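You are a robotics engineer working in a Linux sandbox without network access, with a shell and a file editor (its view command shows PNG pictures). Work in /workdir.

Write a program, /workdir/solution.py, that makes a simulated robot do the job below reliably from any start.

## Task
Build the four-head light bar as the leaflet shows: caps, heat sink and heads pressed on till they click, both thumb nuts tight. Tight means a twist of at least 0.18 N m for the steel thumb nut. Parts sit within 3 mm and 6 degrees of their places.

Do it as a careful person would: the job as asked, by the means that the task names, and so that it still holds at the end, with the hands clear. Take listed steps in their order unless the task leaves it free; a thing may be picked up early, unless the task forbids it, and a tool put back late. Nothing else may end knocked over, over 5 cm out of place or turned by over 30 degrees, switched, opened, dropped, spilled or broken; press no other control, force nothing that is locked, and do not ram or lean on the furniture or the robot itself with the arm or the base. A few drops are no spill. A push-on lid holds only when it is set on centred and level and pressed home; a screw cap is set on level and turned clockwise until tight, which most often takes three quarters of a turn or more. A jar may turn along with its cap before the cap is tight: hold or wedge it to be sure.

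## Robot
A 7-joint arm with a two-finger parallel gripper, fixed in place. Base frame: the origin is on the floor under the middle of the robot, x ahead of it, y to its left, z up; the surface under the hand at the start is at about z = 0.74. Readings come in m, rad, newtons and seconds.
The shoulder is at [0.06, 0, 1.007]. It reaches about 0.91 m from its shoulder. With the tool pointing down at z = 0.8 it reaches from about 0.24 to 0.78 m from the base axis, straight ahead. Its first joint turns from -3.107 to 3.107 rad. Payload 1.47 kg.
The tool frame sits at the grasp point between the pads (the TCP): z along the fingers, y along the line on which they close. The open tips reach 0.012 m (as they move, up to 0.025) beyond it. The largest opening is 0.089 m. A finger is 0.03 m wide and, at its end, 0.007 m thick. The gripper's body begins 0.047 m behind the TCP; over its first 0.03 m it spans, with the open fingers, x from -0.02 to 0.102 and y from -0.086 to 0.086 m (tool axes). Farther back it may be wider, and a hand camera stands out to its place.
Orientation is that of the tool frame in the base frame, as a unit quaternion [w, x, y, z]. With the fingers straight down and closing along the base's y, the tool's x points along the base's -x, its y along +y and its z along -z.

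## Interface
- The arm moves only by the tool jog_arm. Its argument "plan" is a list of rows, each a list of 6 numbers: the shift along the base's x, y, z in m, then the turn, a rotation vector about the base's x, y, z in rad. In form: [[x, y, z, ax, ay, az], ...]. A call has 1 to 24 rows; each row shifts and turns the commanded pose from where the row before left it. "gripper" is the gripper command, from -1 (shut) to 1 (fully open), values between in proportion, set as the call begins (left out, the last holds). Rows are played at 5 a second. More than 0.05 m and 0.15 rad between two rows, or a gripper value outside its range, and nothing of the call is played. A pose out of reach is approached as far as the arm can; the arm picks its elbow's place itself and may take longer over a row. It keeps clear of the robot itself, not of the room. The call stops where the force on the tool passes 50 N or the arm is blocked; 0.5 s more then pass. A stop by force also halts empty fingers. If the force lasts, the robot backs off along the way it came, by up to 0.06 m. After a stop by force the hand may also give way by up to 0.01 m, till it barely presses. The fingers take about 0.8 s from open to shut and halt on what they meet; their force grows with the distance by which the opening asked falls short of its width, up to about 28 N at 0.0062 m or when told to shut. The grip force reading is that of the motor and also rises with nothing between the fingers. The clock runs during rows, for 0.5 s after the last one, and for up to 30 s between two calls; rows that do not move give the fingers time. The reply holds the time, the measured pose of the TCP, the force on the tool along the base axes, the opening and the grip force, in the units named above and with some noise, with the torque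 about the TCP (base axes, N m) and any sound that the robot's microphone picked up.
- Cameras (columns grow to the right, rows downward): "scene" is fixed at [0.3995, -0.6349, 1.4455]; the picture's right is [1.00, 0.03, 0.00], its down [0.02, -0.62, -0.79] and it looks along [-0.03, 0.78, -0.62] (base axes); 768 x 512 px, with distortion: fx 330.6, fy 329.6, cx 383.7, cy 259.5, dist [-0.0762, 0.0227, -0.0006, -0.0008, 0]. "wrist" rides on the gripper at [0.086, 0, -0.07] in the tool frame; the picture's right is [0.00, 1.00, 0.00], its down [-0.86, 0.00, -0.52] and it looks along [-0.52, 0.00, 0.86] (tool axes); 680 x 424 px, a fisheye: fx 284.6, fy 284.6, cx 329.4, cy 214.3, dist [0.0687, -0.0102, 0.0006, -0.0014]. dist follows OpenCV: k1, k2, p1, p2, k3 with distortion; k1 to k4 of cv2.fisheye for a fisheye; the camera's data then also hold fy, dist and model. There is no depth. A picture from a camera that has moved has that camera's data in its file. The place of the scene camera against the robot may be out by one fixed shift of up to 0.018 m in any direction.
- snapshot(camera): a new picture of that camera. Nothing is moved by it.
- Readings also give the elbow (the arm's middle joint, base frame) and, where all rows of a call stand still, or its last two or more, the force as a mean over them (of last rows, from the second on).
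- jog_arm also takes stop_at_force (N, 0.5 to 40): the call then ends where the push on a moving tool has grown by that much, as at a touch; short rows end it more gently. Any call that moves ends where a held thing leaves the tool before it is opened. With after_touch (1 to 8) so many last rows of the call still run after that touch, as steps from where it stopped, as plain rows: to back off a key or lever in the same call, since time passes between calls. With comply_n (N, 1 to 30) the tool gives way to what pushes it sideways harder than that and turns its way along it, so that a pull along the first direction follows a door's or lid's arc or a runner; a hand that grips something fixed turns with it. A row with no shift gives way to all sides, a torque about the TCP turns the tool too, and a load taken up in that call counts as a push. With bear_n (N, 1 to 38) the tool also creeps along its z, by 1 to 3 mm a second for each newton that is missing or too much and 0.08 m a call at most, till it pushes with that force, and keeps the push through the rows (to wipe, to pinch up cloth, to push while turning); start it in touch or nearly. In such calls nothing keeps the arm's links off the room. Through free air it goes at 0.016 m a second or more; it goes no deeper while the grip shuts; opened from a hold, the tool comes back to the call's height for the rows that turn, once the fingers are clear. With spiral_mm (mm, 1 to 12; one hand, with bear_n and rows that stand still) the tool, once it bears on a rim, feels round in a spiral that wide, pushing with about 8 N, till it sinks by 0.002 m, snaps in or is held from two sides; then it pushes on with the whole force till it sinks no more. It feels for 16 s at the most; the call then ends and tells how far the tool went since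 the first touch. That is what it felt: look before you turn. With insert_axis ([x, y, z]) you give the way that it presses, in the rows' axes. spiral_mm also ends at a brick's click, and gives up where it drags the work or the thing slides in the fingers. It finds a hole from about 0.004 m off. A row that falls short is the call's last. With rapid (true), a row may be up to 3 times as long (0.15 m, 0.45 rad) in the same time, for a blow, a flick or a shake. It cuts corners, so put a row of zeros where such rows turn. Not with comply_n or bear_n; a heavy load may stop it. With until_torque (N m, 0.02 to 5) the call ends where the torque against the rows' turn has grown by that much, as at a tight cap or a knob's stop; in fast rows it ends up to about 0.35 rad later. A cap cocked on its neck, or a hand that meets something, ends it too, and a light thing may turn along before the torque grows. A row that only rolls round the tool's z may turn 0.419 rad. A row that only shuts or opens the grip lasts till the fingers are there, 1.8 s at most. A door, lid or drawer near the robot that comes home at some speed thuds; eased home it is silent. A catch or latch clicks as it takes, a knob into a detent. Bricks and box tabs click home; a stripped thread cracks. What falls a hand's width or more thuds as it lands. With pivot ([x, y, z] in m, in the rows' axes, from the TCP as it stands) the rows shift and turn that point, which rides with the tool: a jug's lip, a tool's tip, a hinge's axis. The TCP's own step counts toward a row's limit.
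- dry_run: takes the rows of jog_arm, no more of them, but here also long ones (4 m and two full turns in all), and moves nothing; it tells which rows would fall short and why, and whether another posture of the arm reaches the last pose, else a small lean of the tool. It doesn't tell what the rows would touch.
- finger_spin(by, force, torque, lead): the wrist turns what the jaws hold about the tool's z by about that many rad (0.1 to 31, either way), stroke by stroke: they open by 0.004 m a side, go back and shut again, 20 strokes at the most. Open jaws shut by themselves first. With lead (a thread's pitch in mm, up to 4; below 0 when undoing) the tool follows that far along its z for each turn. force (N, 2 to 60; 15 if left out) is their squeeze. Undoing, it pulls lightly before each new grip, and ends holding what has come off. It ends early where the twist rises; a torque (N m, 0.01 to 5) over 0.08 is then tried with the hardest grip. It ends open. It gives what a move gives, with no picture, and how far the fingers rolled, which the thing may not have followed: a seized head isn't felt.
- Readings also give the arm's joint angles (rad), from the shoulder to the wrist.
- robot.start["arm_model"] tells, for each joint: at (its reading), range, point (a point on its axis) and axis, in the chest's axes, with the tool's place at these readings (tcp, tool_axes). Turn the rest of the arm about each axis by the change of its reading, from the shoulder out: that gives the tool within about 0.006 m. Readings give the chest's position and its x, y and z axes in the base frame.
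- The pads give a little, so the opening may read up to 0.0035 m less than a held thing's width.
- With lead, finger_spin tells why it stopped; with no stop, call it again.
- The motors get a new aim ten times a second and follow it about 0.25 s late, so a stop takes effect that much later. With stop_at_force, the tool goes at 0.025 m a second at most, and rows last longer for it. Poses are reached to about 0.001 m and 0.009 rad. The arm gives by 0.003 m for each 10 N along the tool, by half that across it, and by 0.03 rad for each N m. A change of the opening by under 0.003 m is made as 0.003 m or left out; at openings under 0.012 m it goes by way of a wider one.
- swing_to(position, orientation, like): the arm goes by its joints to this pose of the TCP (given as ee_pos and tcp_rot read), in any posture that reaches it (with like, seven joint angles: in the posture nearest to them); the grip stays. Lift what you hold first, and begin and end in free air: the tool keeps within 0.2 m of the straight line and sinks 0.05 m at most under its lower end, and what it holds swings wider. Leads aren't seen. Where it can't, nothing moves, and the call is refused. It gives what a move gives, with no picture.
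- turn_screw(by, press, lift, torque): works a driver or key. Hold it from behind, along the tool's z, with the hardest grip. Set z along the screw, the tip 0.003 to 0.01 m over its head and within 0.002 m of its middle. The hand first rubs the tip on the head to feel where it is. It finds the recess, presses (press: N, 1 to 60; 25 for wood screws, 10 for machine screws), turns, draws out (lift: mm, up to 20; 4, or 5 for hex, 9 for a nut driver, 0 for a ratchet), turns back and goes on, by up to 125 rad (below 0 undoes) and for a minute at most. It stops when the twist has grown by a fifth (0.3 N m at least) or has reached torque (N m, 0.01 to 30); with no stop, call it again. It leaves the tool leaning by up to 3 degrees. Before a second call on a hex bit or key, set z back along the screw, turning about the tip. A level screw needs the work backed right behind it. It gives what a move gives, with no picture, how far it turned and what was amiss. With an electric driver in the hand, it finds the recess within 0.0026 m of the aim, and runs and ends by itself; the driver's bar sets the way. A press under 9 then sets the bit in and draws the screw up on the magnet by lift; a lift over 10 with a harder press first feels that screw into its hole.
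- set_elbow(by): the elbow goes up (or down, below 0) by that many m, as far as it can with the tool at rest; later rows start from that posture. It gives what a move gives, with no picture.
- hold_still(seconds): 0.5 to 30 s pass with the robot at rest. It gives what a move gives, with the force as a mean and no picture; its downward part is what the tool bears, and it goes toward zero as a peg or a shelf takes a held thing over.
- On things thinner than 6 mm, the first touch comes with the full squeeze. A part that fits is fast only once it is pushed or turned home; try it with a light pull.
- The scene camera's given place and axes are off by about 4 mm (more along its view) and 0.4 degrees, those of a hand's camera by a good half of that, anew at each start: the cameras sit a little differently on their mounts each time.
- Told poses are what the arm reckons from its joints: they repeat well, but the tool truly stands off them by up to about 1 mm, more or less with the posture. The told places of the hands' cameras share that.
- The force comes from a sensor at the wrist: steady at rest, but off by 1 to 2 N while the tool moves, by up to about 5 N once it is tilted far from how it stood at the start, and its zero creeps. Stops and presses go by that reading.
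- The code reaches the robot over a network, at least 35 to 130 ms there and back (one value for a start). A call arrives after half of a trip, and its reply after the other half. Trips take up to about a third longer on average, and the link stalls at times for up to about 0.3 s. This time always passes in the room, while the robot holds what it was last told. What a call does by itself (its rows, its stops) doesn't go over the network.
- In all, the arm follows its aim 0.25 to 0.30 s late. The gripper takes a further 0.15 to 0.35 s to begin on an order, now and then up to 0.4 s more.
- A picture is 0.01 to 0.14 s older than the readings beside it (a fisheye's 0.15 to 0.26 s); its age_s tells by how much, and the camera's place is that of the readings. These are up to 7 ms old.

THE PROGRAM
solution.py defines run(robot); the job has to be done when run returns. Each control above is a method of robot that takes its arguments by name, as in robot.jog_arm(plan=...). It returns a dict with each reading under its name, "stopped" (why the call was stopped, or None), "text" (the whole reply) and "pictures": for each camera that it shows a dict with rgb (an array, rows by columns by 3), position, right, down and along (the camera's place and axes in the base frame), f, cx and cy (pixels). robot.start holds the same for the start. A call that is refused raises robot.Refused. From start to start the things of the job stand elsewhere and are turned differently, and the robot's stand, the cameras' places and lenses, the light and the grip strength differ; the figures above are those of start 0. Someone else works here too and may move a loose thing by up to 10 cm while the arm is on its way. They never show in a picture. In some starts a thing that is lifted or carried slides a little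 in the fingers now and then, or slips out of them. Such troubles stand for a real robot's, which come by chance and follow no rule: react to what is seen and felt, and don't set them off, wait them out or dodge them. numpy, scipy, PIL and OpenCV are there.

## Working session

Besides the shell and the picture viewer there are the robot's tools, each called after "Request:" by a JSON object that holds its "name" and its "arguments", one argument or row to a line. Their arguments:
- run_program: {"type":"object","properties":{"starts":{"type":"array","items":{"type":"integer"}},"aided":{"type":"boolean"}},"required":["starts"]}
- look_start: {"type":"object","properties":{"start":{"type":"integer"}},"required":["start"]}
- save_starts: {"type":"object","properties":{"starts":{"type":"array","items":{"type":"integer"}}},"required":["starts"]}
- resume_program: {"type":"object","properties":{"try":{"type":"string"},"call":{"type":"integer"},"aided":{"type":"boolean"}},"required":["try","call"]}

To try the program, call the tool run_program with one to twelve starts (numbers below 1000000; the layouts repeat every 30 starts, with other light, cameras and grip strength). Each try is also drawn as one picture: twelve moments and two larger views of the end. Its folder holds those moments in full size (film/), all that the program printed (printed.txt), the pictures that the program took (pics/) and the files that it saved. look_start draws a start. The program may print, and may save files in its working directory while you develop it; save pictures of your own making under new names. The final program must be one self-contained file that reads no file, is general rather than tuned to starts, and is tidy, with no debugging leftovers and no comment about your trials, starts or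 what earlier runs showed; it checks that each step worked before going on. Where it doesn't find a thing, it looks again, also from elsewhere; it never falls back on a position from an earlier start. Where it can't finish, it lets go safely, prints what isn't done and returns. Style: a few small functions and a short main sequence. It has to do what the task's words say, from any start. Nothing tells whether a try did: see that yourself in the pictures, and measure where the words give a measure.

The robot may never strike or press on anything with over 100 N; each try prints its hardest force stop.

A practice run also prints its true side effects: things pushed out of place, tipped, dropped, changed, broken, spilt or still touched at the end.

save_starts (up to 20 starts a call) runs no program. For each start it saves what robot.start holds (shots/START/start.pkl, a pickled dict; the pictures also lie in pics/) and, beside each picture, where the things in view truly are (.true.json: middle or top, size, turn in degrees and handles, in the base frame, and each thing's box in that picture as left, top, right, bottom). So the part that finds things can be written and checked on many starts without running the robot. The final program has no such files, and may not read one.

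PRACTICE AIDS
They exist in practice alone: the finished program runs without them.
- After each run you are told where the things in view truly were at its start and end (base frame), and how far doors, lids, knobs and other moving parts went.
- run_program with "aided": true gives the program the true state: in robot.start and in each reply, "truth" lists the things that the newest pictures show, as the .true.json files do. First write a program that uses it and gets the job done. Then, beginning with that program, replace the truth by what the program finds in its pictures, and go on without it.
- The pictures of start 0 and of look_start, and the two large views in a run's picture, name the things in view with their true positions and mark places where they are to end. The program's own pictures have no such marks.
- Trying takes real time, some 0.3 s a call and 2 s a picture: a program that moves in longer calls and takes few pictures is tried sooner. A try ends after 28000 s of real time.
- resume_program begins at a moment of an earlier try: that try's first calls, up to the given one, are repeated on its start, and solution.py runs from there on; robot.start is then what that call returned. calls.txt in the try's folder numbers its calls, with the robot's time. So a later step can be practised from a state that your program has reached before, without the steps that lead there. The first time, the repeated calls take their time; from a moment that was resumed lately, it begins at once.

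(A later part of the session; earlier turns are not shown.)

Request:
{"name": "run_program", "arguments": {
  "starts": [275,276,277,278,279,280,281,282,283,284,285,286]
}}

```text
start 275: the program ran to its end; ended at 1395 s after 678 calls; force stops 0; side effects: none; picture: runs/026_start275/film.png
truly, at the start (base frame, m): white spacer sleeve middle [0.481, 0.308, 0.754], turned 120.0 degrees; white spacer sleeve middle [0.48, 0.03, 0.754], turned 159.0 degrees; white spacer sleeve middle [0.446, -0.019, 0.754], turned 62.0 degrees; white spacer sleeve middle [0.555, -0.059, 0.754], turned -90.0 degrees; tilt motor middle [0.492, 0.428, 0.757], turned 40.0 degrees; tilt motor middle [0.74, 0.502, 0.757], turned -66.0 degrees; small control board middle [0.641, 0.45, 0.746], turned -152.0 degrees; long bar cover middle [0.806, 0.084, 0.776], turned -93.0 degrees; blue stud cap middle [0.61, 0.369, 0.747], turned 175.0 degrees; blue stud cap middle [0.507, -0.037, 0.747], turned 159.0 degrees; blue stud cap middle [0.592, -0.178, 0.747], turned -111.0 degrees; blue stud cap middle [0.552, -0.122, 0.747], turned -148.0 degrees; heat sink middle [0.467, 0.132, 0.749], turned 0.0 degrees; steel thumb nut middle [0.533, 0.038, 0.747], turned -118.0 degrees; steel thumb nut middle [0.509, -0.088, 0.747], turned -173.0 degrees; pixel head middle [0.649, -0.224, 0.765], turned -11.0 degrees
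truly, at the end (base frame, m): white spacer sleeve middle [0.481, 0.308, 0.754], turned 120.0 degrees; white spacer sleeve middle [0.48, 0.03, 0.754], turned 159.0 degrees; white spacer sleeve middle [0.446, -0.019, 0.754], turned 62.0 degrees; white spacer sleeve middle [0.575, -0.296, 0.754], turned -47.0 degrees; tilt motor middle [0.635, 0.203, 0.797], turned 0.0 degrees; tilt motor middle [0.635, -0.004, 0.797], turned 180.0 degrees; small control board middle [0.641, 0.45, 0.746], turned -152.0 degrees; long bar cover middle [0.806, 0.084, 0.776], turned -93.0 degrees; blue stud cap middle [0.61, 0.369, 0.747], turned 175.0 degrees; blue stud cap middle [0.526, -0.371, 0.747], turned 119.0 degrees; blue stud cap middle [0.592, -0.178, 0.747], turned -111.0 degrees; blue stud cap middle [0.552, -0.122, 0.747], turned -148.0 degrees; steel thumb nut middle [0.533, 0.038, 0.747], turned -118.0 degrees; steel thumb nut middle [0.509, -0.088, 0.747], turned -173.0 degrees; pixel head middle [0.649, -0.224, 0.765], turned -11.0 degrees; pixel head middle [0.485, -0.232, 0.765], turned -86.0 degrees

start 276: the program ran to its end; ended at 1204 s after 632 calls; force stops 0; side effects: none; picture: runs/026_start276/film.png
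truly, at the start (base frame, m): white spacer sleeve middle [0.467, 0.405, 0.754], turned -5.0 degrees; white spacer sleeve middle [0.467, -0.193, 0.754], turned 100.0 degrees; white spacer sleeve middle [0.473, -0.107, 0.754], turned -2.0 degrees; white spacer sleeve middle [0.428, 0.098, 0.754], turned 13.0 degrees; tilt motor middle [0.579, 0.352, 0.757], turned 3.0 degrees; tilt motor middle [0.798, 0.263, 0.757], turned 174.0 degrees; small control board middle [0.542, 0.437, 0.746], turned 116.0 degrees; long bar cover middle [0.744, -0.044, 0.776], turned -89.0 degrees; blue stud cap middle [0.487, 0.006, 0.747], turned -9.0 degrees; blue stud cap middle [0.421, 0.024, 0.747], turned -91.0 degrees; blue stud cap middle [0.438, -0.257, 0.747], turned -139.0 degrees; blue stud cap middle [0.845, -0.218, 0.747], turned -24.0 degrees; heat sink middle [0.405, -0.042, 0.749], turned -114.0 degrees; steel thumb nut middle [0.467, 0.297, 0.747], turned -85.0 degrees; steel thumb nut middle [0.458, -0.041, 0.747], turned 91.0 degrees; pixel head middle [0.76, -0.438, 0.765], turned 116.0 degrees
truly, at the end (base frame, m): white spacer sleeve middle [0.449, 0.379, 0.754], turned -22.0 degrees; white spacer sleeve middle [0.467, -0.193, 0.754], turned 100.0 degrees; white spacer sleeve middle [0.473, -0.107, 0.754], turned -2.0 degrees; white spacer sleeve middle [0.471, 0.504, 0.754], turned -87.0 degrees; tilt motor middle [0.579, 0.352, 0.757], turned 3.0 degrees; tilt motor middle [0.798, 0.263, 0.757], turned 174.0 degrees; small control board middle [0.542, 0.437, 0.746], turned 116.0 degrees; long bar cover middle [0.744, -0.044, 0.776], turned -89.0 degrees; blue stud cap middle [0.476, -0.27, 0.747], turned -73.0 degrees; blue stud cap middle [0.467, 0.052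, 0.747], turned -59.0 degrees; blue stud cap middle [0.525, 0.093, 0.747], turned 25.0 degrees; blue stud cap middle [0.845, -0.218, 0.747], turned -24.0 degrees; heat sink middle [0.405, -0.042, 0.749], turned -114.0 degrees; steel thumb nut middle [0.467, 0.297, 0.747], turned -85.0 degrees; steel thumb nut middle [0.458, -0.041, 0.747], turned 91.0 degrees; pixel head middle [0.76, -0.438, 0.765], turned 116.0 degrees

start 277: the program crashed; ended at 81 s after 50 calls; force stops 0; side effects: lb motor1 is still touched; picture: runs/026_start277/film.png
truly, at the start (base frame, m): white spacer sleeve middle [0.242, 0.479, 0.754], turned 160.0 degrees; white spacer sleeve middle [0.399, 0.185, 0.76], turned 28.0 degrees; white spacer sleeve middle [0.262, 0.336, 0.754], turned 138.0 degrees; white spacer sleeve middle [0.213, 0.365, 0.754], turned 171.0 degrees; tilt motor middle [0.281, 0.726, 0.757], turned 98.0 degrees; tilt motor middle [0.188, 0.665, 0.757], turned -63.0 degrees; small control board middle [0.039, 0.549, 0.746], turned -108.0 degrees; long bar cover middle [0.548, 0.407, 0.776], turned -45.0 degrees; blue stud cap middle [0.52, 0.555, 0.747], turned -37.0 degrees; blue stud cap middle [0.643, -0.043, 0.747], turned -57.0 degrees; blue stud cap middle [0.425, 0.087, 0.747], turned -57.0 degrees; blue stud cap middle [0.67, 0.027, 0.747], turned 161.0 degrees; heat sink middle [0.464, 0.159, 0.749], turned 92.0 degrees; steel thumb nut middle [0.269, 0.521, 0.747], turned -157.0 degrees; steel thumb nut middle [0.723, 0.179, 0.747], turned 174.0 degrees; pixel head middle [0.863, 0.163, 0.765], turned 172.0 degrees
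truly, at the end (base frame, m): white spacer sleeve middle [0.242, 0.479, 0.754], turned 160.0 degrees; white spacer sleeve middle [0.399, 0.185, 0.76], turned 28.0 degrees; white spacer sleeve middle [0.262, 0.336, 0.754], turned 138.0 degrees; white spacer sleeve middle [0.213, 0.365, 0.754], turned 171.0 degrees; tilt motor middle [0.281, 0.726, 0.757], turned 98.0 degrees; tilt motor middle [0.188, 0.665, 0.757], turned -63.0 degrees; small control board middle [0.039, 0.549, 0.746], turned -108.0 degrees; long bar cover middle [0.548, 0.407, 0.776], turned -45.0 degrees; blue stud cap middle [0.52, 0.555, 0.747], turned -37.0 degrees; blue stud cap middle [0.643, -0.043, 0.747], turned -57.0 degrees; blue stud cap middle [0.425, 0.087, 0.747], turned -57.0 degrees; blue stud cap middle [0.67, 0.027, 0.747], turned 161.0 degrees; heat sink middle [0.464, 0.159, 0.749], turned 92.0 degrees; steel thumb nut middle [0.269, 0.521, 0.747], turned -157.0 degrees; steel thumb nut middle [0.723, 0.179, 0.747], turned 174.0 degrees; pixel head middle [0.863, 0.163, 0.765], turned 172.0 degrees
Traceback (most recent call last):
  File "solution.py", line 2075, in run
    try: _run(Spy(robot))
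         ~~~~^^^^^^^^^^^^
  File "solution.py", line 2119, in _run
    if i < len(jobs): ok = misplace(bench, rng)
                           ~~~~~~~~^^^^^^^^^^^^
  File "solution.py", line 2093, in misplace
    zone, at = hard_spot(kind, rng); spot = apply(bench.bar, MM * np.array([*at, 0]))
               ~~~~~~~~~^^^^^^^^^^^
  File "solution.py", line 2086, in hard_spot
    wall=(rng.uniform(0, 230), -53 - r), block=(s * rng.uniform(170, 186 - r / 2), rng.uniform(-28, 28)),
                                                    ~~~~~~~~~~~^^^^^^^^^^^^^^^^^^
  File "numpy/random/_generator.pyx", line 1098, in numpy.random._generator.Generator.uniform
  File "numpy/random/_common.pyx", line 635, in numpy.random._common.cont
  File "numpy/random/_common.pyx", line 433, in numpy.random._common.check_constraint
ValueError: high - low < 0

start 278: the program ran to its end; ended at 4160 s after 1985 calls; force stops 0; side effects: none; picture: runs/026_start278/film.png
truly, at the start (base frame, m): white spacer sleeve middle [0.4, 0.164, 0.754], turned 36.0 degrees; white spacer sleeve middle [0.121, 0.464, 0.754], turned 86.0 degrees; white spacer sleeve middle [0.136, 0.368, 0.754], turned 46.0 degrees; white spacer sleeve middle [0.272, 0.273, 0.754], turned 43.0 degrees; tilt motor middle [0.23, 0.778, 0.757], turned -56.0 degrees; tilt motor middle [0.09, 0.766, 0.757], turned -176.0 degrees; small control board middle [0.136, 0.599, 0.746], turned 120.0 degrees; long bar cover middle [0.47, 0.483, 0.776], turned -41.0 degrees; blue stud cap middle [0.155, 0.341, 0.747], turned -72.0 degrees; blue stud cap middle [0.651, 0.129, 0.747], turned 2.0 degrees; blue stud cap middle [0.396, 0.209, 0.747], turned 98.0 degrees; blue stud cap middle [0.638, 0.455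, 0.747], turned 64.0 degrees; heat sink middle [0.493, 0.144, 0.749], turned -131.0 degrees; steel thumb nut middle [0.083, 0.429, 0.747], turned 73.0 degrees; steel thumb nut middle [0.331, 0.29, 0.747], turned -19.0 degrees; pixel head middle [0.317, 0.203, 0.765], turned -159.0 degrees
truly, at the end (base frame, m): white spacer sleeve middle [0.4, 0.164, 0.754], turned 36.0 degrees; white spacer sleeve middle [0.121, 0.464, 0.754], turned 86.0 degrees; white spacer sleeve middle [0.136, 0.368, 0.754], turned 46.0 degrees; white spacer sleeve middle [0.272, 0.273, 0.754], turned 43.0 degrees; tilt motor middle [0.451, 0.305, 0.797], turned -135.0 degrees; tilt motor middle [0.305, 0.452, 0.797], turned 45.0 degrees; small control board middle [0.136, 0.599, 0.746], turned 120.0 degrees; long bar cover middle [0.47, 0.483, 0.776], turned -41.0 degrees; blue stud cap middle [0.155, 0.341, 0.747], turned -72.0 degrees; blue stud cap middle [0.704, -0.067, 0.747], turned -37.0 degrees; blue stud cap middle [0.396, 0.209, 0.747], turned 98.0 degrees; blue stud cap middle [0.638, 0.455, 0.747], turned 64.0 degrees; heat sink middle [0.256, 0.396, 0.749], turned -43.0 degrees; steel thumb nut middle [0.083, 0.429, 0.747], turned 73.0 degrees; steel thumb nut middle [0.331, 0.29, 0.747], turned -19.0 degrees; pixel head middle [0.317, 0.203, 0.765], turned -159.0 degrees

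start 279: the program ran to its end; ended at 1478 s after 747 calls; force stops 0; side effects: none; picture: runs/026_start279/film.png
truly, at the start (base frame, m): white spacer sleeve middle [0.478, 0.467, 0.754], turned 36.0 degrees; white spacer sleeve middle [0.48, 0.538, 0.754], turned -88.0 degrees; white spacer sleeve middle [0.371, 0.104, 0.754], turned -46.0 degrees; white spacer sleeve middle [0.767, 0.318, 0.754], turned 106.0 degrees; tilt motor middle [0.396, 0.456, 0.757], turned 0.0 degrees; tilt motor middle [0.581, 0.639, 0.757], turned -27.0 degrees; small control board middle [0.57, 0.515, 0.746], turned -21.0 degrees; long bar cover middle [0.671, 0.194, 0.776], turned -91.0 degrees; blue stud cap middle [0.421, 0.098, 0.747], turned 110.0 degrees; blue stud cap middle [0.347, -0.05, 0.747], turned -75.0 degrees; blue stud cap middle [0.694, -0.067, 0.747], turned 18.0 degrees; blue stud cap middle [0.361, -0.212, 0.747], turned 178.0 degrees; heat sink middle [0.375, 0.003, 0.749], turned -170.0 degrees; steel thumb nut middle [0.361, 0.188, 0.747], turned -125.0 degrees; steel thumb nut middle [0.37, 0.321, 0.747], turned 84.0 degrees; pixel head middle [0.648, -0.326, 0.765], turned -147.0 degrees
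truly, at the end (base frame, m): white spacer sleeve middle [0.65, -0.195, 0.754], turned -114.0 degrees; white spacer sleeve middle [0.378, 0.039, 0.754], turned -48.0 degrees; white spacer sleeve middle [0.767, 0.318, 0.754], turned 106.0 degrees; tilt motor middle [0.396, 0.456, 0.757], turned 0.0 degrees; tilt motor middle [0.581, 0.639, 0.757], turned -27.0 degrees; small control board middle [0.57, 0.515, 0.746], turned -21.0 degrees; long bar cover middle [0.671, 0.194, 0.776], turned -91.0 degrees; blue stud cap middle [0.421, 0.098, 0.747], turned 110.0 degrees; blue stud cap middle [0.347, -0.05, 0.747], turned -75.0 degrees; blue stud cap middle [0.694, -0.067, 0.747], turned 18.0 degrees; blue stud cap middle [0.361, -0.212, 0.747], turned 178.0 degrees; heat sink middle [0.375, 0.003, 0.749], turned -170.0 degrees; steel thumb nut middle [0.361, 0.188, 0.747], turned -125.0 degrees; steel thumb nut middle [0.37, 0.321, 0.747], turned 84.0 degrees; pixel head middle [0.648, -0.326, 0.765], turned -147.0 degrees; pixel head middle [0.597, -0.093, 0.765], turned 6.0 degrees

start 280: the program ran to its end; ended at 1630 s after 824 calls; force stops 0; side effects: none; picture: runs/026_start280/film.png
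truly, at the start (base frame, m): white spacer sleeve middle [0.363, 0.165, 0.754], turned -61.0 degrees; white spacer sleeve middle [0.355, 0.269, 0.754], turned -13.0 degrees; white spacer sleeve middle [0.396, 0.374, 0.754], turned -83.0 degrees; white spacer sleeve middle [0.356, 0.303, 0.754], turned -29.0 degrees; tilt motor middle [0.444, 0.506, 0.757], turned -175.0 degrees; tilt motor middle [0.455, 0.605, 0.757], turned -155.0 degrees; small control board middle [0.615, 0.587, 0.746], turned 163.0 degrees; long bar cover middle [0.708, 0.206, 0.776], turned -90.0 degrees; blue stud cap middle [0.446, 0.191, 0.747], turned 15.0 degrees; blue stud cap middle [0.445, 0.008, 0.747], turned -138.0 degrees; blue stud cap middle [0.387, 0.088, 0.747], turned -27.0 degrees; blue stud cap middle [0.439, -0.235, 0.747], turned -77.0 degrees; heat sink middle [0.533, -0.116, 0.749], turned 67.0 degrees; steel thumb nut middle [0.43, 0.065, 0.747], turned 121.0 degrees; steel thumb nut middle [0.406, 0.146, 0.747], turned 169.0 degrees; pixel head middle [0.657, -0.309, 0.765], turned 58.0 degrees
truly, at the end (base frame, m):

start 281: the program ran to its end; ended at 1199 s after 641 calls; force stops 0; side effects: none; picture: runs/026_start281/film.png
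truly, at the start (base frame, m): white spacer sleeve middle [0.428, 0.121, 0.754], turned -115.0 degrees; white spacer sleeve middle [0.467, 0.178, 0.754], turned -134.0 degrees; white spacer sleeve middle [0.822, 0.375, 0.754], turned 176.0 degrees; white spacer sleeve middle [0.41, 0.36, 0.754], turned 35.0 degrees; tilt motor middle [0.456, 0.564, 0.757], turned 36.0 degrees; tilt motor middle [0.548, 0.602, 0.757], turned -90.0 degrees; small control board middle [0.635, 0.544, 0.746], turned -160.0 degrees; long bar cover middle [0.717, 0.234, 0.776], turned -89.0 degrees; blue stud cap middle [0.471, 0.081, 0.747], turned -136.0 degrees; blue stud cap middle [0.473, 0.129, 0.747], turned -42.0 degrees; blue stud cap middle [0.51, 0.202, 0.747], turned -110.0 degrees; blue stud cap middle [0.529, -0.064, 0.747], turned 129.0 degrees; heat sink middle [0.406, 0.43, 0.749], turned -176.0 degrees; steel thumb nut middle [0.473, 0.021, 0.747], turned 98.0 degrees; steel thumb nut middle [0.431, 0.225, 0.747], turned 5.0 degrees; pixel head middle [0.647, -0.216, 0.765], turned 147.0 degrees
truly, at the end (base frame, m): white spacer sleeve middle [0.428, 0.121, 0.754], turned -115.0 degrees; white spacer sleeve middle [0.467, 0.178, 0.754], turned -134.0 degrees; white spacer sleeve middle [0.822, 0.375, 0.754], turned 176.0 degrees; white spacer sleeve middle [0.41, 0.36, 0.754], turned 35.0 degrees; tilt motor middle [0.585, 0.304, 0.797], turned 0.0 degrees; tilt motor middle [0.585, 0.097, 0.797], turned -180.0 degrees; small control board middle [0.635, 0.544, 0.746], turned -160.0 degrees; long bar cover middle [0.717, 0.234, 0.776], turned -89.0 degrees; blue stud cap middle [0.521, 0.274, 0.747], turned -48.0 degrees; blue stud cap middle [0.525, -0.017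, 0.747], turned -85.0 degrees; blue stud cap middle [0.51, 0.202, 0.747], turned -110.0 degrees; blue stud cap middle [0.525, -0.27, 0.747], turned -141.0 degrees; heat sink middle [0.526, -0.17, 0.749], turned 161.0 degrees; steel thumb nut middle [0.473, 0.021, 0.747], turned 98.0 degrees; steel thumb nut middle [0.431, 0.225, 0.747], turned 5.0 degrees; pixel head middle [0.647, -0.216, 0.765], turned 147.0 degrees

start 282: the program ran to its end; ended at 1964 s after 862 calls; force stops 0; side effects: none; picture: runs/026_start282/film.png
truly, at the start (base frame, m): white spacer sleeve middle [0.276, 0.225, 0.754], turned -161.0 degrees; white spacer sleeve middle [0.44, 0.279, 0.754], turned 101.0 degrees; white spacer sleeve middle [0.281, -0.041, 0.754], turned -174.0 degrees; white spacer sleeve middle [0.68, 0.047, 0.754], turned 51.0 degrees; tilt motor middle [0.648, 0.413, 0.757], turned -1.0 degrees; tilt motor middle [0.397, 0.408, 0.757], turned -157.0 degrees; small control board middle [0.539, 0.322, 0.746], turned -4.0 degrees; long bar cover middle [0.571, 0.005, 0.776], turned -91.0 degrees; blue stud cap middle [0.268, -0.303, 0.747], turned -25.0 degrees; blue stud cap middle [0.337, -0.017, 0.747], turned -37.0 degrees; blue stud cap middle [0.263, 0.079, 0.747], turned -100.0 degrees; blue stud cap middle [0.418, -0.368, 0.747], turned -55.0 degrees; heat sink middle [0.346, -0.131, 0.749], turned -49.0 degrees; steel thumb nut middle [0.248, -0.206, 0.747], turned -52.0 degrees; steel thumb nut middle [0.334, 0.26, 0.747], turned 40.0 degrees; pixel head middle [0.322, -0.223, 0.765], turned 90.0 degrees
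truly, at the end (base frame, m): white spacer sleeve middle [0.369, 0.185, 0.747], turned -154.0 degrees; white spacer sleeve middle [0.44, 0.279, 0.754], turned 101.0 degrees; white spacer sleeve middle [0.281, -0.041, 0.754], turned -174.0 degrees; white spacer sleeve middle [0.68, 0.047, 0.754], turned 51.0 degrees; tilt motor middle [0.648, 0.413, 0.757], turned -1.0 degrees; tilt motor middle [0.397, 0.408, 0.757], turned -157.0 degrees; small control board middle [0.539, 0.322, 0.746], turned -4.0 degrees; long bar cover middle [0.571, 0.005, 0.776], turned -91.0 degrees; blue stud cap middle [0.268, -0.303, 0.747], turned -25.0 degrees; blue stud cap middle [0.337, -0.017, 0.747], turned -37.0 degrees; blue stud cap middle [0.263, 0.079, 0.747], turned -100.0 degrees; heat sink middle [0.346, -0.131, 0.749], turned -49.0 degrees; steel thumb nut middle [0.248, -0.206, 0.747], turned -52.0 degrees; steel thumb nut middle [0.334, 0.26, 0.747], turned 40.0 degrees; pixel head middle [0.322, -0.223, 0.765], turned 90.0 degrees; pixel head middle [0.707, -0.272, 0.765], turned 70.0 degrees

start 283: the program ran to its end; ended at 1493 s after 808 calls; force stops 0; side effects: none; picture: runs/026_start283/film.png
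truly, at the start (base frame, m): white spacer sleeve middle [0.385, 0.157, 0.754], turned -99.0 degrees; white spacer sleeve middle [0.36, 0.2, 0.754], turned -101.0 degrees; white spacer sleeve middle [0.383, 0.346, 0.754], turned -95.0 degrees; white spacer sleeve middle [0.395, 0.068, 0.754], turned -65.0 degrees; tilt motor middle [0.675, 0.471, 0.757], turned 122.0 degrees; tilt motor middle [0.407, 0.621, 0.757], turned -177.0 degrees; small control board middle [0.466, 0.486, 0.746], turned -17.0 degrees; long bar cover middle [0.674, 0.165, 0.776], turned -86.0 degrees; blue stud cap middle [0.419, 0.142, 0.747], turned 57.0 degrees; blue stud cap middle [0.395, 0.441, 0.747], turned 84.0 degrees; blue stud cap middle [0.398, -0.163, 0.747], turned 15.0 degrees; blue stud cap middle [0.442, 0.03, 0.747], turned 5.0 degrees; heat sink middle [0.371, -0.076, 0.749], turned 72.0 degrees; steel thumb nut middle [0.36, 0.021, 0.747], turned 77.0 degrees; steel thumb nut middle [0.339, 0.291, 0.747], turned -10.0 degrees; pixel head middle [0.671, -0.246, 0.765], turned -173.0 degrees
truly, at the end (base frame, m): white spacer sleeve middle [0.385, 0.157, 0.754], turned -99.0 degrees; white spacer sleeve middle [0.36, 0.2, 0.754], turned -101.0 degrees; white spacer sleeve middle [0.383, 0.346, 0.754], turned -95.0 degrees; white spacer sleeve middle [0.395, 0.068, 0.754], turned -65.0 degrees; tilt motor middle [0.535, 0.047, 0.797], turned 0.0 degrees; tilt motor middle [0.535, 0.254, 0.797], turned -180.0 degrees; small control board middle [0.466, 0.486, 0.746], turned -17.0 degrees; long bar cover middle [0.674, 0.165, 0.776], turned -86.0 degrees; blue stud cap middle [0.419, 0.142, 0.747], turned 57.0 degrees; blue stud cap middle [0.55, 0.455, 0.747],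 turned -11.0 degrees; blue stud cap middle [0.475, 0.142, 0.747], turned -123.0 degrees; blue stud cap middle [0.442, 0.03, 0.747], turned 5.0 degrees; heat sink middle [0.371, -0.076, 0.749], turned 72.0 degrees; steel thumb nut middle [0.36, 0.021, 0.747], turned 77.0 degrees; steel thumb nut middle [0.339, 0.291, 0.747], turned -10.0 degrees; pixel head middle [0.671, -0.246, 0.765], turned -173.0 degrees

start 284: the program ran to its end; ended at 1630 s after 801 calls; force stops 0; side effects: none; picture: runs/026_start284/film.png
truly, at the start (base frame, m): white spacer sleeve middle [0.504, 0.415, 0.754], turned 43.0 degrees; white spacer sleeve middle [0.358, 0.33, 0.754], turned 93.0 degrees; white spacer sleeve middle [0.457, -0.055, 0.754], turned 51.0 degrees; white spacer sleeve middle [0.545, 0.32, 0.754], turned -29.0 degrees; tilt motor middle [0.816, 0.311, 0.757], turned 143.0 degrees; tilt motor middle [0.634, 0.529, 0.757], turned -49.0 degrees; small control board middle [0.616, 0.371, 0.746], turned 25.0 degrees; long bar cover middle [0.675, 0.05, 0.776], turned -90.0 degrees; blue stud cap middle [0.428, 0.396, 0.747], turned -162.0 degrees; blue stud cap middle [0.352, 0.046, 0.747], turned 40.0 degrees; blue stud cap middle [0.729, -0.234, 0.747], turned -98.0 degrees; heat sink middle [0.38, 0.154, 0.749], turned -74.0 degrees; steel thumb nut middle [0.357, -0.101, 0.747], turned -132.0 degrees; steel thumb nut middle [0.394, 0.276, 0.747], turned 15.0 degrees; pixel head middle [0.836, -0.245, 0.765], turned 107.0 degrees; pixel head middle [0.55, -0.261, 0.765], turned -35.0 degrees
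truly, at the end (base frame, m): white spacer sleeve middle [0.424, 0.528, 0.754], turned 5.0 degrees; white spacer sleeve middle [0.523, 0.452, 0.754], turned -44.0 degrees; white spacer sleeve middle [0.457, -0.055, 0.754], turned 51.0 degrees; tilt motor middle [0.816, 0.311, 0.757], turned 143.0 degrees; tilt motor middle [0.634, 0.529, 0.757], turned -49.0 degrees; small control board middle [0.616, 0.371, 0.746], turned 25.0 degrees; long bar cover middle [0.675, 0.05, 0.776], turned -90.0 degrees; blue stud cap middle [0.468, 0.192, 0.747], turned -116.0 degrees; blue stud cap middle [0.426, -0.52, 0.747], turned 108.0 degrees; blue stud cap middle [0.729, -0.234, 0.747], turned -98.0 degrees; heat sink middle [0.38, 0.154, 0.749], turned -74.0 degrees; steel thumb nut middle [0.357, -0.101, 0.747], turned -132.0 degrees; steel thumb nut middle [0.394, 0.276, 0.747], turned 15.0 degrees; pixel head middle [0.836, -0.245, 0.765], turned 107.0 degrees; pixel head middle [0.55, -0.261, 0.765], turned -35.0 degrees; pixel head middle [0.637, -0.33, 0.765], turned -74.0 degrees

start 285: the program ran to its end; ended at 3035 s after 1336 calls; force stops 0; side effects: none; picture: runs/026_start285/film.png
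truly, at the start (base frame, m): white spacer sleeve middle [0.418, 0.177, 0.754], turned 137.0 degrees; white spacer sleeve middle [0.497, 0.188, 0.754], turned 146.0 degrees; white spacer sleeve middle [0.402, 0.467, 0.754], turned -48.0 degrees; white spacer sleeve middle [0.405, 0.242, 0.754], turned -128.0 degrees; tilt motor middle [0.521, 0.504, 0.757], turned -174.0 degrees; tilt motor middle [0.587, 0.695, 0.757], turned 81.0 degrees; small control board middle [0.638, 0.542, 0.746], turned -6.0 degrees; long bar cover middle [0.719, 0.193, 0.776], turned -91.0 degrees; blue stud cap middle [0.465, 0.121, 0.747], turned -111.0 degrees; blue stud cap middle [0.505, 0.149, 0.747], turned 60.0 degrees; blue stud cap middle [0.495, -0.106, 0.747], turned -31.0 degrees; blue stud cap middle [0.446, 0.042, 0.747], turned -77.0 degrees; heat sink middle [0.426, 0.122, 0.749], turned 98.0 degrees; steel thumb nut middle [0.4, -0.049, 0.747], turned -13.0 degrees; steel thumb nut middle [0.467, 0.432, 0.747], turned -49.0 degrees; pixel head middle [0.788, -0.18, 0.765], turned -43.0 degrees
truly, at the end (base frame, m): white spacer sleeve middle [0.653, 0.068, 0.747], turned -1.0 degrees; white spacer sleeve middle [0.493, 0.191, 0.754], turned 134.0 degrees; white spacer sleeve middle [0.402, 0.467, 0.754], turned -48.0 degrees; white spacer sleeve middle [0.509, 0.169, 0.747], turned -131.0 degrees; tilt motor middle [0.521, 0.504, 0.757], turned -174.0 degrees; tilt motor middle [0.587, 0.695, 0.757], turned 81.0 degrees; long bar cover middle [0.719, 0.193, 0.776], turned -91.0 degrees; blue stud cap middle [0.465, 0.121, 0.747], turned -111.0 degrees; blue stud cap middle [0.503, 0.147, 0.747], turned 60.0 degrees; blue stud cap middle [0.495, -0.106, 0.747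], turned -31.0 degrees; blue stud cap middle [0.446, 0.042, 0.747], turned -77.0 degrees; heat sink middle [0.426, 0.122, 0.749], turned 98.0 degrees; steel thumb nut middle [0.4, -0.049, 0.747], turned -13.0 degrees; steel thumb nut middle [0.467, 0.432, 0.747], turned -49.0 degrees; pixel head middle [0.788, -0.18, 0.765], turned -43.0 degrees; pixel head middle [0.478, -0.037, 0.765], turned 50.0 degrees

start 286: the program ran to its end; ended at 1537 s after 769 calls; force stops 0; side effects: none; picture: runs/026_start286/film.png
truly, at the start (base frame, m): white spacer sleeve middle [0.374, 0.265, 0.754], turned 144.0 degrees; white spacer sleeve middle [0.405, 0.304, 0.754], turned 84.0 degrees; white spacer sleeve middle [0.394, 0.346, 0.754], turned 142.0 degrees; white spacer sleeve middle [0.391, -0.073, 0.754], turned -10.0 degrees; tilt motor middle [0.57, 0.458, 0.757], turned -172.0 degrees; tilt motor middle [0.412, 0.499, 0.757], turned 170.0 degrees; small control board middle [0.633, 0.304, 0.746], turned 147.0 degrees; long bar cover middle [0.661, -0.018, 0.776], turned -88.0 degrees; blue stud cap middle [0.348, 0.322, 0.747], turned -142.0 degrees; blue stud cap middle [0.329, 0.044, 0.747], turned 97.0 degrees; blue stud cap middle [0.573, -0.287, 0.747], turned 13.0 degrees; blue stud cap middle [0.327, -0.031, 0.747], turned -11.0 degrees; heat sink middle [0.369, 0.035, 0.749], turned 24.0 degrees; steel thumb nut middle [0.33, 0.144, 0.747], turned 162.0 degrees; steel thumb nut middle [0.407, -0.285, 0.747], turned -161.0 degrees; pixel head middle [0.481, -0.237, 0.765], turned -175.0 degrees
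truly, at the end (base frame, m): white spacer sleeve middle [0.374, 0.265, 0.754], turned 144.0 degrees; white spacer sleeve middle [0.405, 0.304, 0.754], turned 84.0 degrees; white spacer sleeve middle [0.394, 0.346, 0.754], turned 142.0 degrees; white spacer sleeve middle [0.391, -0.073, 0.754], turned -10.0 degrees; tilt motor middle [0.485, 0.154, 0.797], turned -180.0 degrees; tilt motor middle [0.485, -0.054, 0.797], turned -180.0 degrees; small control board middle [0.633, 0.304, 0.746], turned 147.0 degrees; long bar cover middle [0.661, -0.018, 0.776], turned -88.0 degrees; blue stud cap middle [0.39, 0.19, 0.753], turned -124.0 degrees; blue stud cap middle [0.573, -0.287, 0.747], turned 13.0 degrees; blue stud cap middle [0.576, 0.405, 0.747], turned 81.0 degrees; heat sink middle [0.474, 0.379, 0.749], turned 133.0 degrees; steel thumb nut middle [0.33, 0.144, 0.747], turned 162.0 degrees; steel thumb nut middle [0.407, -0.285, 0.747], turned -161.0 degrees; pixel head middle [0.481, -0.237, 0.765], turned -175.0 degrees; pixel head middle [0.379, -0.4, 0.765], turned -27.0 degrees
```

```bash
cd /workdir; for s in 278 285 282; do echo "=== $s"; grep -E 'DROP|take |drag |gap |way |TROUBLE|FETCHED|GAVE|examine' runs/026_start$s/log.txt | grep -v 'take motor' | sed -E 's/\.0([],])/\1/g; s/, /,/g; s/ rest .* slack/ slack/; s/True/*/g; s/False/-/g' | cut -c1-150 | head -75; done
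```

```text
=== 278
#102 192s/565 examine head [81,-168,10] [(0.87,[81,-167,24],1,*),(0.92,[81,-167,25],0,-)] 
#197 368s/799 take heat sink [246.5,-85.1,0,0.06,0] w 24 play 7 lean 0 skew 0 cost 0.261 slack 0 
#209 388s/816 FETCHED 0 strays left
#209 388s/824 DROP heat sink block [-174.87,9.92] tip - fall 2.5
#287 499s/1089 examine heat sink [0,-0,50] [(0.22,[-4,12,56],131,*)] 
#320 579s/1397 examine heat sink [-181,15,50] [(0.55,[-176,18,58],78,*)] 
#329 600s/1456 examine heat sink [-183,42,50] [(0.5,[-177,18,52],13,*)] 
#338 620s/1522 examine heat sink [29,40,50] [(0.18,[45,23,55],153,*)] 
#347 642s/1582 examine heat sink [54,41,50] [(0.26,[62,19,59],107,*)] 
#347 642s/1626 take heat sink* [-175.63,9.64,56.69,-3.04,1.37] w 70 play 0 lean 0 skew 0 cost 1.95 slack 0 DRAG
#357 677s/1648 drag [8.48,8.49,0] [0.89,0.67,-9.79]
#373 691s/1695 examine heat sink [-168,27,50] [(0.58,[-177,15,54],29,*)] 
#373 691s/1723 take heat sink* [-176.41,10.6,46.11,0.06,0.5] w 70 play 0 lean 0 skew 0 cost 1.97 slack 0 DRAG
#381 722s/1742 drag [4.58,11.09,-0] [-0.26,0.93,-2.98]
#397 738s/1811 examine heat sink [-173,26,50] [(0.63,[-177,17,54],28,*)] 
#397 738s/1891 take heat sink* [-176.86,12.38,46.31,1.57,0.5] w 70 play 0 lean 0 skew 0 cost 1.64 slack 0 DRAG
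#407 782s/1927 drag [5.99,10.4,-0] [-0.19,0.42,-1.2]
#423 798s/2044 examine heat sink [-171,27,50] [(0.5,[-177,15,55],27,*)] 
#432 823s/2109 examine heat sink [-174,22,50] [(0.51,[-178,15,54],25,*)] 
#441 844s/2214 examine heat sink [-177,17,50] [(0.45,[-180,17,55],94,*)] 
#441 844s/2291 take heat sink* [-177.32,11.58,45.88,-3.14,0.43] w 70 play 0 lean 0 skew 0 cost 2 slack 0 DRAG
#449 886s/2325 drag [17.66,17.7,0] [-0.24,0.99,-2.47]
#465 902s/2400 examine heat sink [-160,33,50] [(0.53,[-176,17,54],28,*)] 
#474 929s/2486 examine heat sink [-169,24,50] [(0.62,[-177,17,54],26,*)] 
#474 929s/2561 take heat sink* [-176.71,13.12,46.08,-1.58,0.46] w 70 play 0 lean 0 skew 0 cost 2.02 slack 0 DRAG
#484 972s/2582 drag [5.99,10.4,-0] [0.41,1.1,-4.57]
#500 988s/2638 examine heat sink [-171,27,50] [(0.62,[-177,17,52],26,*)] 
#500 988s/2687 take heat sink* [-177.39,13.08,44.53,-3.13,0.45] w 70 play 0 lean 0 skew 0 cost 2.02 slack 0 DRAG
#510 1023s/2712 drag [5.99,10.4,-0] [0.13,0.22,-1.19]
#526 1036s/2782 examine heat sink [-171,27,50] [(0.53,[-177,17,53],25,*)] 
#535 1053s/2835 examine heat sink [-174,22,50] [(0.56,[-177,17,54],23,*)] 
#535 1053s/2882 take heat sink* [-176.98,14.03,45.84,-1.57,0.4] w 70 play 0 lean 0 skew 0 cost 2.09 slack 0 DRAG
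#545 1087s/2908 drag [5.99,10.4,-0] [-0.77,0.51,-2.45]
#561 1103s/2969 examine heat sink [-171,28,50] [(0.56,[-178,17,53],26,*)] 
#561 1103s/3025 take heat sink* [-177.99,12.84,44.9,3.13,0.46] w 45 play 0 lean 0 skew 0 cost 2.1 slack 0 DRAG
#569 1138s/3045 drag [5.99,10.4,-0] [0.54,1.02,-3.64]
#585 1157s/3136 examine heat sink [-172,27,50] [(0.46,[-178,16,53],30,*)] 
#594 1180s/3181 examine heat sink [-175,22,50] [(0.5,[-178,16,53],26,*)] 
#603 1199s/3234 examine heat sink [-178,17,50] [(0.52,[-178,15,54],2,*)] 
#603 1199s/3278 take heat sink* [-178.22,15.02,45.23,-0.01,0.04] w 45 play 0 lean 0.15 skew 0 cost 2.54 slack 0 DRAG
#613 1238s/3312 drag [5.99,10.4,-0] [-0.16,0.35,-0.18]
#629 1252s/3356 examine heat sink [-172,26,50] [(0.52,[-178,17,53],25,*)] 
#638 1267s/3410 examine heat sink [-175,21,50] [(0.53,[-178,16,53],1,*)] 
#647 1285s/3459 examine heat sink [-178,15,50] [(0.6,[-178,16,52],27,*)] 
#647 1285s/3469 take heat sink* [-178.12,12.29,44.38,-1.58,0.48] w 70 play 0 lean 0 skew 0 cost 2.84 slack 0 DRAG
#655 1315s/3515 drag [5.99,10.4,-0] [0.63,0.56,-2.52]
#671 1330s/3552 examine heat sink [-172,27,50] [(0.48,[-178,17,53],28,*)] 
#680 1347s/3606 examine heat sink [-175,22,50] [(0.54,[-178,16,53],1,*)] 
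#689 1364s/3642 examine heat sink [-178,16,50] [(0.63,[-178,17,54],25,*)] 
#689 1364s/3642 TROUBLE the hand can't get at the heat sink
#758 1477s/3879 examine heat sink [-178,17,50] [(0.61,[-177,18,52],22,*)] 
#758 1477s/3923 take heat sink* [-176.77,14.33,44.24,0.03,0.39] w 70 play 0 lean 0 skew 0 cost 2.02 slack 0 DRAG
#766 1518s/3950 drag [5.99,10.4,-0] [0.86,0.31,-3.62]
#782 1536s/4014 examine heat sink [-171,28,50] [(0.5,[-178,17,52],27,*)] 
#791 1558s/4064 examine heat sink [-174,23,50] [(0.46,[-174,18,52],25,*)] 
#800 1580s/4118 examine heat sink [-177,18,50] [(0.56,[-178,16,53],4,*)] 
#800 1580s/4147 take heat sink* [-178.17,15.11,44.44,-0.03,0.07] w 70 play 0 lean -0.15 skew 0 cost 2.44 slack 0 DRAG
#810 1623s/4194 drag [8.48,8.49,0] [-0.24,0.36,-1.74]
#826 1638s/4247 examine heat sink [-169,24,50] [(0.54,[-178,17,51],25,*)] 
#835 1662s/4294 examine heat sink [-174,20,50] [(0.55,[-178,17,52],23,*)] 
#835 1662s/4319 take heat sink* [-177.91,13.84,43.79,3.14,0.41] w 45 play 0 lean 0 skew 0 cost 2.1 slack 0 DRAG
#845 1706s/4357 drag [19.82,15.24,0] [0.84,0.67,-2.5]
#861 1723s/4407 examine heat sink [-158,33,50] [(0.47,[-175,21,56],96,*)] 
#870 1749s/4449 examine heat sink [-168,25,50] [(0.57,[-177,17,52],28,*)] 
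#870 1749s/4473 take heat sink* [-176.76,13.15,44.48,-1.58,0.49] w 70 play 0 lean 0 skew 0 cost 1.64 slack 0 DRAG
#880 1792s/4510 drag [5.99,10.4,-0] [-0.87,0.46,-1.2]
#896 1809s/4562 examine heat sink [-171,28,50] [(0.47,[-177,18,54],28,*)] 
#905 1832s/4601 examine heat sink [-174,22,50] [(0.46,[-178,16,53],2,*)] 
#914 1857s/4645 examine heat sink [-177,17,50] [(0.48,[-178,17,53],3,*)] 
#914 1857s/4673 take heat sink* [-178.01,16.58,44.22,1.61,0.05] w 70 play 0 lean -0.15 skew 0 cost 2.52 slack 0 DRAG
#922 1898s/4704 drag [8.48,8.49,0] [-0.05,1.02,-0.61]
#938 1914s/4757 examine heat sink [-169,25,50] [(0.5,[-177,18,52],30,*)] 
#947 1939s/4800 examine heat sink [-174,21,50] [(0.51,[-176,19,54],26,*)] 
#956 1963s/4839 examine heat sink [-178,17,50] [(0.68,[-178,19,53],23,*)] 
#956 1963s/4860 take heat sink* [-178.15,16.02,44.97,-0.01,0.4] w 70 play 0 lean 0 skew 0 cost 1.95 slack 0 DRAG
=== 285
#39 47s/191 take sleeve [23.03,-167.14,-0,0,0] w 15 play 7 lean 0 skew 0 cost 0.00641 slack 0 
#48 85s/220 FETCHED 0 strays left
#48 85s/234 DROP sleeve block [171.29,10.86] tip * fall 3.32
#127 204s/567 examine sleeve [-104,37,89] [(0.13,[-74,21,50],74,*),(0.3,[-104,37,54],0,*)] 
#160 286s/876 examine sleeve [132,68,10] [(0.93,[132,68,7],89,*)] 
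#160 286s/928 take sleeve [-42.84,-179.14,0,-0,0] w 15 play 7 lean 0 skew 0 cost 0.00889 slack 0 
#169 321s/949 FETCHED 1 strays left
#169 321s/962 DROP sleeve wall [19.26,-63.42] tip * fall 4.34
#245 443s/1271 examine sleeve [132,68,10] [(0.93,[132,68,7],90,*)] 
#254 464s/1342 examine sleeve [-104,37,89] [(0.1,[-126,18,54],61,*),(0.3,[-104,37,54],0,*)] 
#287 540s/1584 examine sleeve [36,-77,10] [(1.01,[37,-77,7],89,*)] 
#287 540s/1676 take sleeve* [27.71,-87.26,6.6,2.44,1.56] w 0 play 0 lean -0.15 skew 0 cost 0.995 slack 0 DRAG
#295 582s/1704 drag [-7.84,-59.49,0] [0.77,0.58,-1.28]
#311 603s/1769 examine sleeve [29,-136,10] [(-0.1,[78,-158,16],88,*)] 
#320 623s/1854 examine sleeve [33,-107,10] [(0.71,[32,-75,10],84,*)] 
#320 623s/2070 take sleeve* [39.85,-63.99,8.35,2.67,1.46] w 45 play 0 lean 0 skew 0 cost 1.04 slack 0 DRAG
#329 666s/2105 drag [-7.84,-59.49,0] [-0.22,0.32,-5.53]
#345 686s/2218 examine sleeve [24,-135,10] [(0.09,[35,-79,20],52,*)] 
#354 711s/2305 examine sleeve [28,-105,10] [(0.97,[35,-79,8],88,*)] 
#354 711s/2459 take sleeve* [44.01,-68.61,7.16,2.66,1.53] w 0 play 0 lean 0 skew 0 cost 0.997 slack 0 DRAG
#364 755s/2481 drag [-7.84,-59.49,0] [0.28,0.08,-2.54]
#380 776s/2569 examine sleeve [27,-139,10] [(-0.1,[34,-87,16],23,*)] 
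#389 800s/2630 examine sleeve [31,-109,10] [(0.97,[35,-79,7],87,*)] 
#389 800s/2743 take sleeve* [26.52,-89.3,6.58,2.44,1.52] w 0 play 0 lean -0.15 skew 0 cost 1.02 slack 0 DRAG
#399 844s/2774 drag [-0.01,-60,0] [0.42,0.9,-2.09]
#415 865s/2834 examine sleeve [35,-139,10] [(-0.11,[43,-88,35],81,*)] 
#424 884s/2892 examine sleeve [35,-109,10] [(0.96,[30,-76,8],88,*)] 
#433 901s/2942 examine sleeve [35,-79,10] [(1.01,[31,-76,8],86,*)] 
#433 901s/3093 take sleeve* [39.4,-65.78,6.53,1.77,1.5] w 0 play 0 lean 0 skew 0 cost 1.09 slack 0 DRAG
#442 945s/3117 drag [-7.84,-59.49,0] [-0.12,0.24,-2.81]
#458 964s/3170 examine sleeve [23,-136,10] [(-0.02,[34,-82,14],64,*)] 
#467 984s/3222 examine sleeve [27,-106,10] [(0.65,[32,-77,12],82,*)] 
#476 999s/3269 examine sleeve [31,-76,10] [(0.99,[31,-76,7],88,*)] 
#476 999s/3269 TROUBLE the sleeve didn't stay where it was put
#545 1096s/3522 examine sleeve [9,-92,10] [(0.99,[31,-76,7],90,*)] 
#554 1117s/3557 examine sleeve [11,-90,10] [(0.96,[31,-76,7],90,*)] 
#563 1133s/3610 examine sleeve [132,68,10] [(0.93,[132,68,8],90,*)] 
#572 1154s/3659 examine sleeve [9,-92,10] [(0.99,[31,-76,7],90,*)] 
#581 1177s/3707 examine sleeve [11,-90,10] [(0.99,[30,-76,7],89,*)] 
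#614 1258s/3935 examine sleeve [8,-92,10] [(0.98,[31,-76,8],89,*)] 
#623 1281s/3998 examine sleeve [31,-76,10] [(0.99,[31,-76,8],89,*)] 
#632 1307s/4046 examine sleeve [145,37,50] [(0.27,[161,17,117],21,*)] 
#641 1334s/4107 examine sleeve [172,-15,50] [(0.3,[186,-5,102],59,*)] 
#650 1362s/4165 examine sleeve [-104,37,89] [(0.12,[-125,18,55],61,*),(0.3,[-104,37,54],0,*)] 
#659 1390s/4221 examine sleeve [-104,-37,89] [(0.13,[-114,-24,82],64,*),(0.3,[-104,-37,54],0,*)] 
#668 1416s/4269 examine sleeve [104,37,89] [(0.24,[133,41,56],59,*),(0.3,[104,37,54],0,*)] 
#677 1445s/4322 examine sleeve [104,-37,89] [(0.13,[111,-28,84],71,*),(0.3,[104,-37,80],0,*)] 
#686 1477s/4373 examine sleeve [9,-92,10] [(0.96,[9,-92,13],2,*),(1.01,[9,-92,14],0,-)] 
#695 1502s/4419 examine cap [53,-82,10] [(0.93,[53,-83,7],7,*),(0.98,[53,-82,7],0,-)] 
#704 1528s/4472 examine cap [53,-82,10] [(0.97,[54,-82,7],2,*),(1.02,[53,-82,7],0,-)] 
#737 1609s/4644 examine cap [53,-82,10] [(0.93,[53,-82,7],5,*),(0.98,[53,-82,7],0,-)] 
#746 1635s/4690 examine cap [26,-81,10] [(0.92,[53,-82,7],0,*),(0.97,[53,-82,7],0,-)] 
#755 1664s/4737 examine cap [50,-59,10] [(0.91,[53,-83,7],2,*),(0.96,[53,-82,7],0,-)] 
#755 1664s/4785 take sleeve* [186.28,7.14,95.02,0.31,1.03] w 15 play 8 lean 0.3 skew 0 cost 4.58 slack 0 
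#762 1706s/4806 gap 0
#763 1707s/4807 TROUBLE the fingers didn't get hold of the sleeve
#833 1825s/5019 examine sleeve [9,-92,10] [(0.98,[31,-76,6],90,*)] 
#842 1847s/5056 examine sleeve [132,68,10] [(0.95,[132,68,7],89,*)] 
#851 1873s/5093 examine sleeve [9,-92,10] [(0.95,[30,-76,8],89,*)] 
#860 1897s/5131 examine sleeve [186,-5,50] [(0.38,[176,1,94],85,*)] 
#869 1926s/5169 examine sleeve [9,-92,10] [(0.98,[30,-76,7],89,*)] 
#902 2001s/5300 examine sleeve [31,-76,10] [(0.95,[31,-76,7],88,*)] 
#911 2026s/5338 examine sleeve [8,-92,10] [(1,[31,-76,7],89,*)] 
#920 2048s/5372 examine sleeve [-204,-41,95] [(0.3,[-199,-36,83],83,*)] 
#929 2073s/5407 examine sleeve [206,-15,95] [(0.19,[193,-29,100],75,*)] 
#938 2096s/5442 examine sleeve [-104,37,89] [(0.14,[-92,37,46],83,*),(0.3,[-104,37,54],0,*)] 
#947 2122s/5483 examine sleeve [-104,-37,89] [(0.15,[-146,-28,52],74,*),(0.3,[-104,-37,54],0,*)] 
#956 2145s/5524 examine sleeve [104,37,89] [(0.23,[122,41,54],61,*),(0.3,[104,37,54],0,*)] 
#965 2169s/5565 examine sleeve [104,-37,89] [(0.13,[108,-28,82],72,*),(0.3,[104,-37,80],0,*)] 
#974 2196s/5607 examine sleeve [9,-92,10] [(0.96,[31,-76,7],88,*)] 
#983 2221s/5649 examine sleeve [186,-5,112] [(0.28,[171,-24,51],72,*)] 
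#992 2250s/5696 examine sleeve [9,-92,10] [(0.98,[9,-92,13],2,*),(1.03,[9,-92,14],0,-)] 
#1001 2275s/5740 examine cap [53,-82,10] [(0.93,[54,-83,6],4,*),(0.98,[53,-82,7],0,-)] 
#1010 2296s/5779 examine cap [53,-82,10] [(0.96,[53,-82,7],2,*),(1.01,[53,-82,7],0,-)] 
#1043 2375s/5961 examine cap [53,-82,10] [(0.96,[53,-82,7],1,*),(1.01,[53,-82,7],0,-)] 
=== 282
#39 45s/196 take sleeve [-225.55,-159.24,-0,0,0] w 15 play 7 lean 0 skew 0 cost 0.00217 slack 0 
#48 83s/224 FETCHED 0 strays left
#48 83s/227 DROP sleeve gap [-163.8,-71.87] tip * fall 17.2
#123 205s/565 examine sleeve [-104,37,89] [(0.25,[-119,36,51],82,*),(0.3,[-104,37,89],0,*)] 
#156 292s/863 examine sleeve [-186,-65,10] [(0.87,[-187,-65,7],87,*)] 
#156 292s/937 take sleeve* [-198.46,-72.04,6.6,-0.99,1.53] w 0 play 0 lean 0 skew 0 cost 1.96 slack 0 DRAG
#164 330s/958 drag [-34.63,-83.07,0] [0.17,-0.04,-0.96]
#180 352s/1018 examine sleeve [-222,-148,10] [(-0.47,[-214,-162,-3],90,*)] 
#189 375s/1078 examine sleeve [-204,-106,10] [(0.93,[-183,-74,7],88,*)] 
#189 375s/1184 take sleeve* [-169.34,-70.28,6.78,-1.29,1.53] w 0 play 0 lean 0 skew 0 cost 0.785 slack 0 DRAG
#199 421s/1215 drag [-38.66,-10.27,-0] [0.58,0.06,-1.08]
#215 441s/1286 examine sleeve [-221,-84,10] [(0.74,[-182,-74,9],90,*)] 
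#224 465s/1348 examine sleeve [-202,-79,10] [(0.98,[-182,-74,7],90,*)] 
#224 465s/1408 take sleeve* [-169.15,-69.31,7.45,-1.26,1.57] w 0 play 0 lean 0 skew 0 cost 1.16 slack 0 DRAG
#233 509s/1436 drag [11.1,4.57,0] [0.37,0.37,-0.6]
#249 525s/1492 examine sleeve [-171,-69,10] [(0.96,[-182,-73,7],90,*)] 
#258 544s/1546 examine sleeve [-177,-71,10] [(1.01,[-182,-73,7],89,*)] 
#258 544s/1592 take sleeve* [-169.25,-69.19,6.84,-1.62,1.56] w 0 play 0 lean 0 skew 0 cost 1.19 slack 0 DRAG
#266 584s/1617 drag [11.1,4.57,0] [0.49,0.73,-0.22]
#282 600s/1667 examine sleeve [-171,-69,10] [(0.97,[-182,-73,7],88,*)] 
#291 617s/1724 examine sleeve [-177,-71,10] [(1.02,[-182,-73,7],89,*)] 
#300 638s/1811 examine sleeve [-182,-73,10] [(1,[-182,-73,7],89,*)] 
#300 638s/1976 take sleeve* [-195.21,-76.83,6.83,-1.13,1.55] w 0 play 0 lean -0.15 skew 0 cost 1.6 slack 0 DRAG
#310 682s/2011 drag [-138.76,18.59,-0] [-0.31,0.32,-2.57]
#327 710s/2099 examine sleeve [-321,-54,10] [(-0.47,[-325,-59,-3],90,*)] 
#336 735s/2198 examine sleeve [-251,-64,10] [(0.06,[-216,-45,92],85,*)] 
#345 759s/2277 examine sleeve [-182,-73,10] [(0.79,[-185,-66,7],90,*)] 
#345 759s/2277 TROUBLE the sleeve didn't stay where it was put
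#438 936s/2819 examine sleeve [-186,-66,10] [(0.9,[-185,-66,8],89,*)] 
#447 954s/2875 examine sleeve [-187,51,50] [(0.33,[-208,46,98],51,*)] 
#456 975s/2936 examine sleeve [-181,12,50] [(0.37,[-178,5,87],64,*)] 
#465 1000s/3027 examine sleeve [33,-22,50] [(0.18,[48,-28,54],41,*)] 
#474 1025s/3096 examine sleeve [-104,37,89] [(0.26,[-119,37,48],81,*),(0.3,[-104,37,89],0,*)] 
#483 1047s/3139 examine sleeve [-104,-37,89] [(0.21,[-111,-23,74],69,*),(0.3,[-104,-37,54],0,*)] 
#492 1066s/3196 examine sleeve [104,37,89] [(0.25,[89,37,49],82,*),(0.3,[104,37,89],0,*)] 
#501 1085s/3229 examine sleeve [104,-37,89] [(0.09,[116,-35,53],47,*),(0.3,[104,-37,54],0,*)] 
#501 1085s/3243 take sleeve* [-165.4,4.92,80.38,2.43,1.11] w 15 play 10.5 lean 0.15 skew 0.2 cost 7.57 slack 5 
#509 1118s/3270 gap 0
#510 1119s/3271 TROUBLE the fingers didn't get hold of the sleeve
#580 1212s/3532 examine sleeve [-178,5,50] [(0.3,[-175,-16,60],85,*)] 
#613 1291s/3730 examine sleeve [-185,-66,10] [(0.94,[-185,-66,8],88,*)] 
#622 1320s/3798 examine sleeve [-186,50,50] [(0.25,[-204,41,90],83,*)] 
#631 1349s/3857 examine sleeve [33,-20,50] [(0.18,[52,-28,47],90,*)] 
#640 1373s/3895 examine sleeve [160,16,50] [(0.23,[178,-9,90],90,*)] 
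#649 1396s/3958 examine sleeve [-104,37,89] [(0.25,[-122,37,49],79,*),(0.3,[-104,37,89],0,*)] 
#658 1422s/4009 examine sleeve [-104,-37,89] [(0.15,[-110,-24,73],63,*),(0.3,[-104,-37,54],0,*)] 
#667 1448s/4064 examine sleeve [104,37,89] [(0.25,[87,36,49],85,*),(0.3,[104,37,89],0,*)] 
#676 1473s/4117 examine sleeve [104,-37,89] [(0.09,[113,-30,69],57,*),(0.3,[104,-37,54],0,*)] 
#676 1473s/4127 take sleeve* [-103.55,37,75,0,0] w 15 play 8 lean 0 skew 0 cost 1.13 slack 0 
#683 1508s/4161 gap 0
#684 1510s/4162 TROUBLE the fingers didn't get hold of the sleeve
#754 1626s/4417 examine sleeve [-104,37,89] [(0.26,[-118,36,51],81,*),(0.3,[-104,37,89],0,*)] 
#787 1710s/4604 examine sleeve [-185,-66,10] [(0.95,[-186,-66,7],90,*)] 
#796 1742s/4655 examine sleeve [34,-22,50] [(0.22,[52,-29,47],89,*)] 
#805 1773s/4711 examine sleeve [-34,-21,50] [(0.16,[-49,-23,51],64,*)] 
#814 1805s/4757 examine sleeve [-186,50,50] [(0.26,[-203,41,89],85,*)] 
#823 1832s/4803 examine sleeve [-104,37,89] [(0.26,[-118,36,53],84,*),(0.3,[-104,37,89],0,*)] 
#832 1859s/4851 examine sleeve [-104,-37,89] [(0.17,[-109,-25,72],70,*),(0.3,[-104,-37,54],0,*)] 
#841 1887s/4896 examine sleeve [104,37,89] [(0.29,[84,36,49],86,*),(0.3,[104,37,89],0,*)] 
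#850 1915s/4937 examine sleeve [104,-37,89] [(0.11,[116,-37,47],90,*),(0.3,[104,-37,54],0,*)] 
#850 1915s/4970 take sleeve* [-103.55,-37,40,0,0] w 15 play 8 lean 0 skew 0 cost 2.3 slack 0 
#859 1959s/5000 gap 4
#860 1960s/5001 TROUBLE the fingers didn't get hold of the sleeve
#860 1960s/5001 GAVE UP
```

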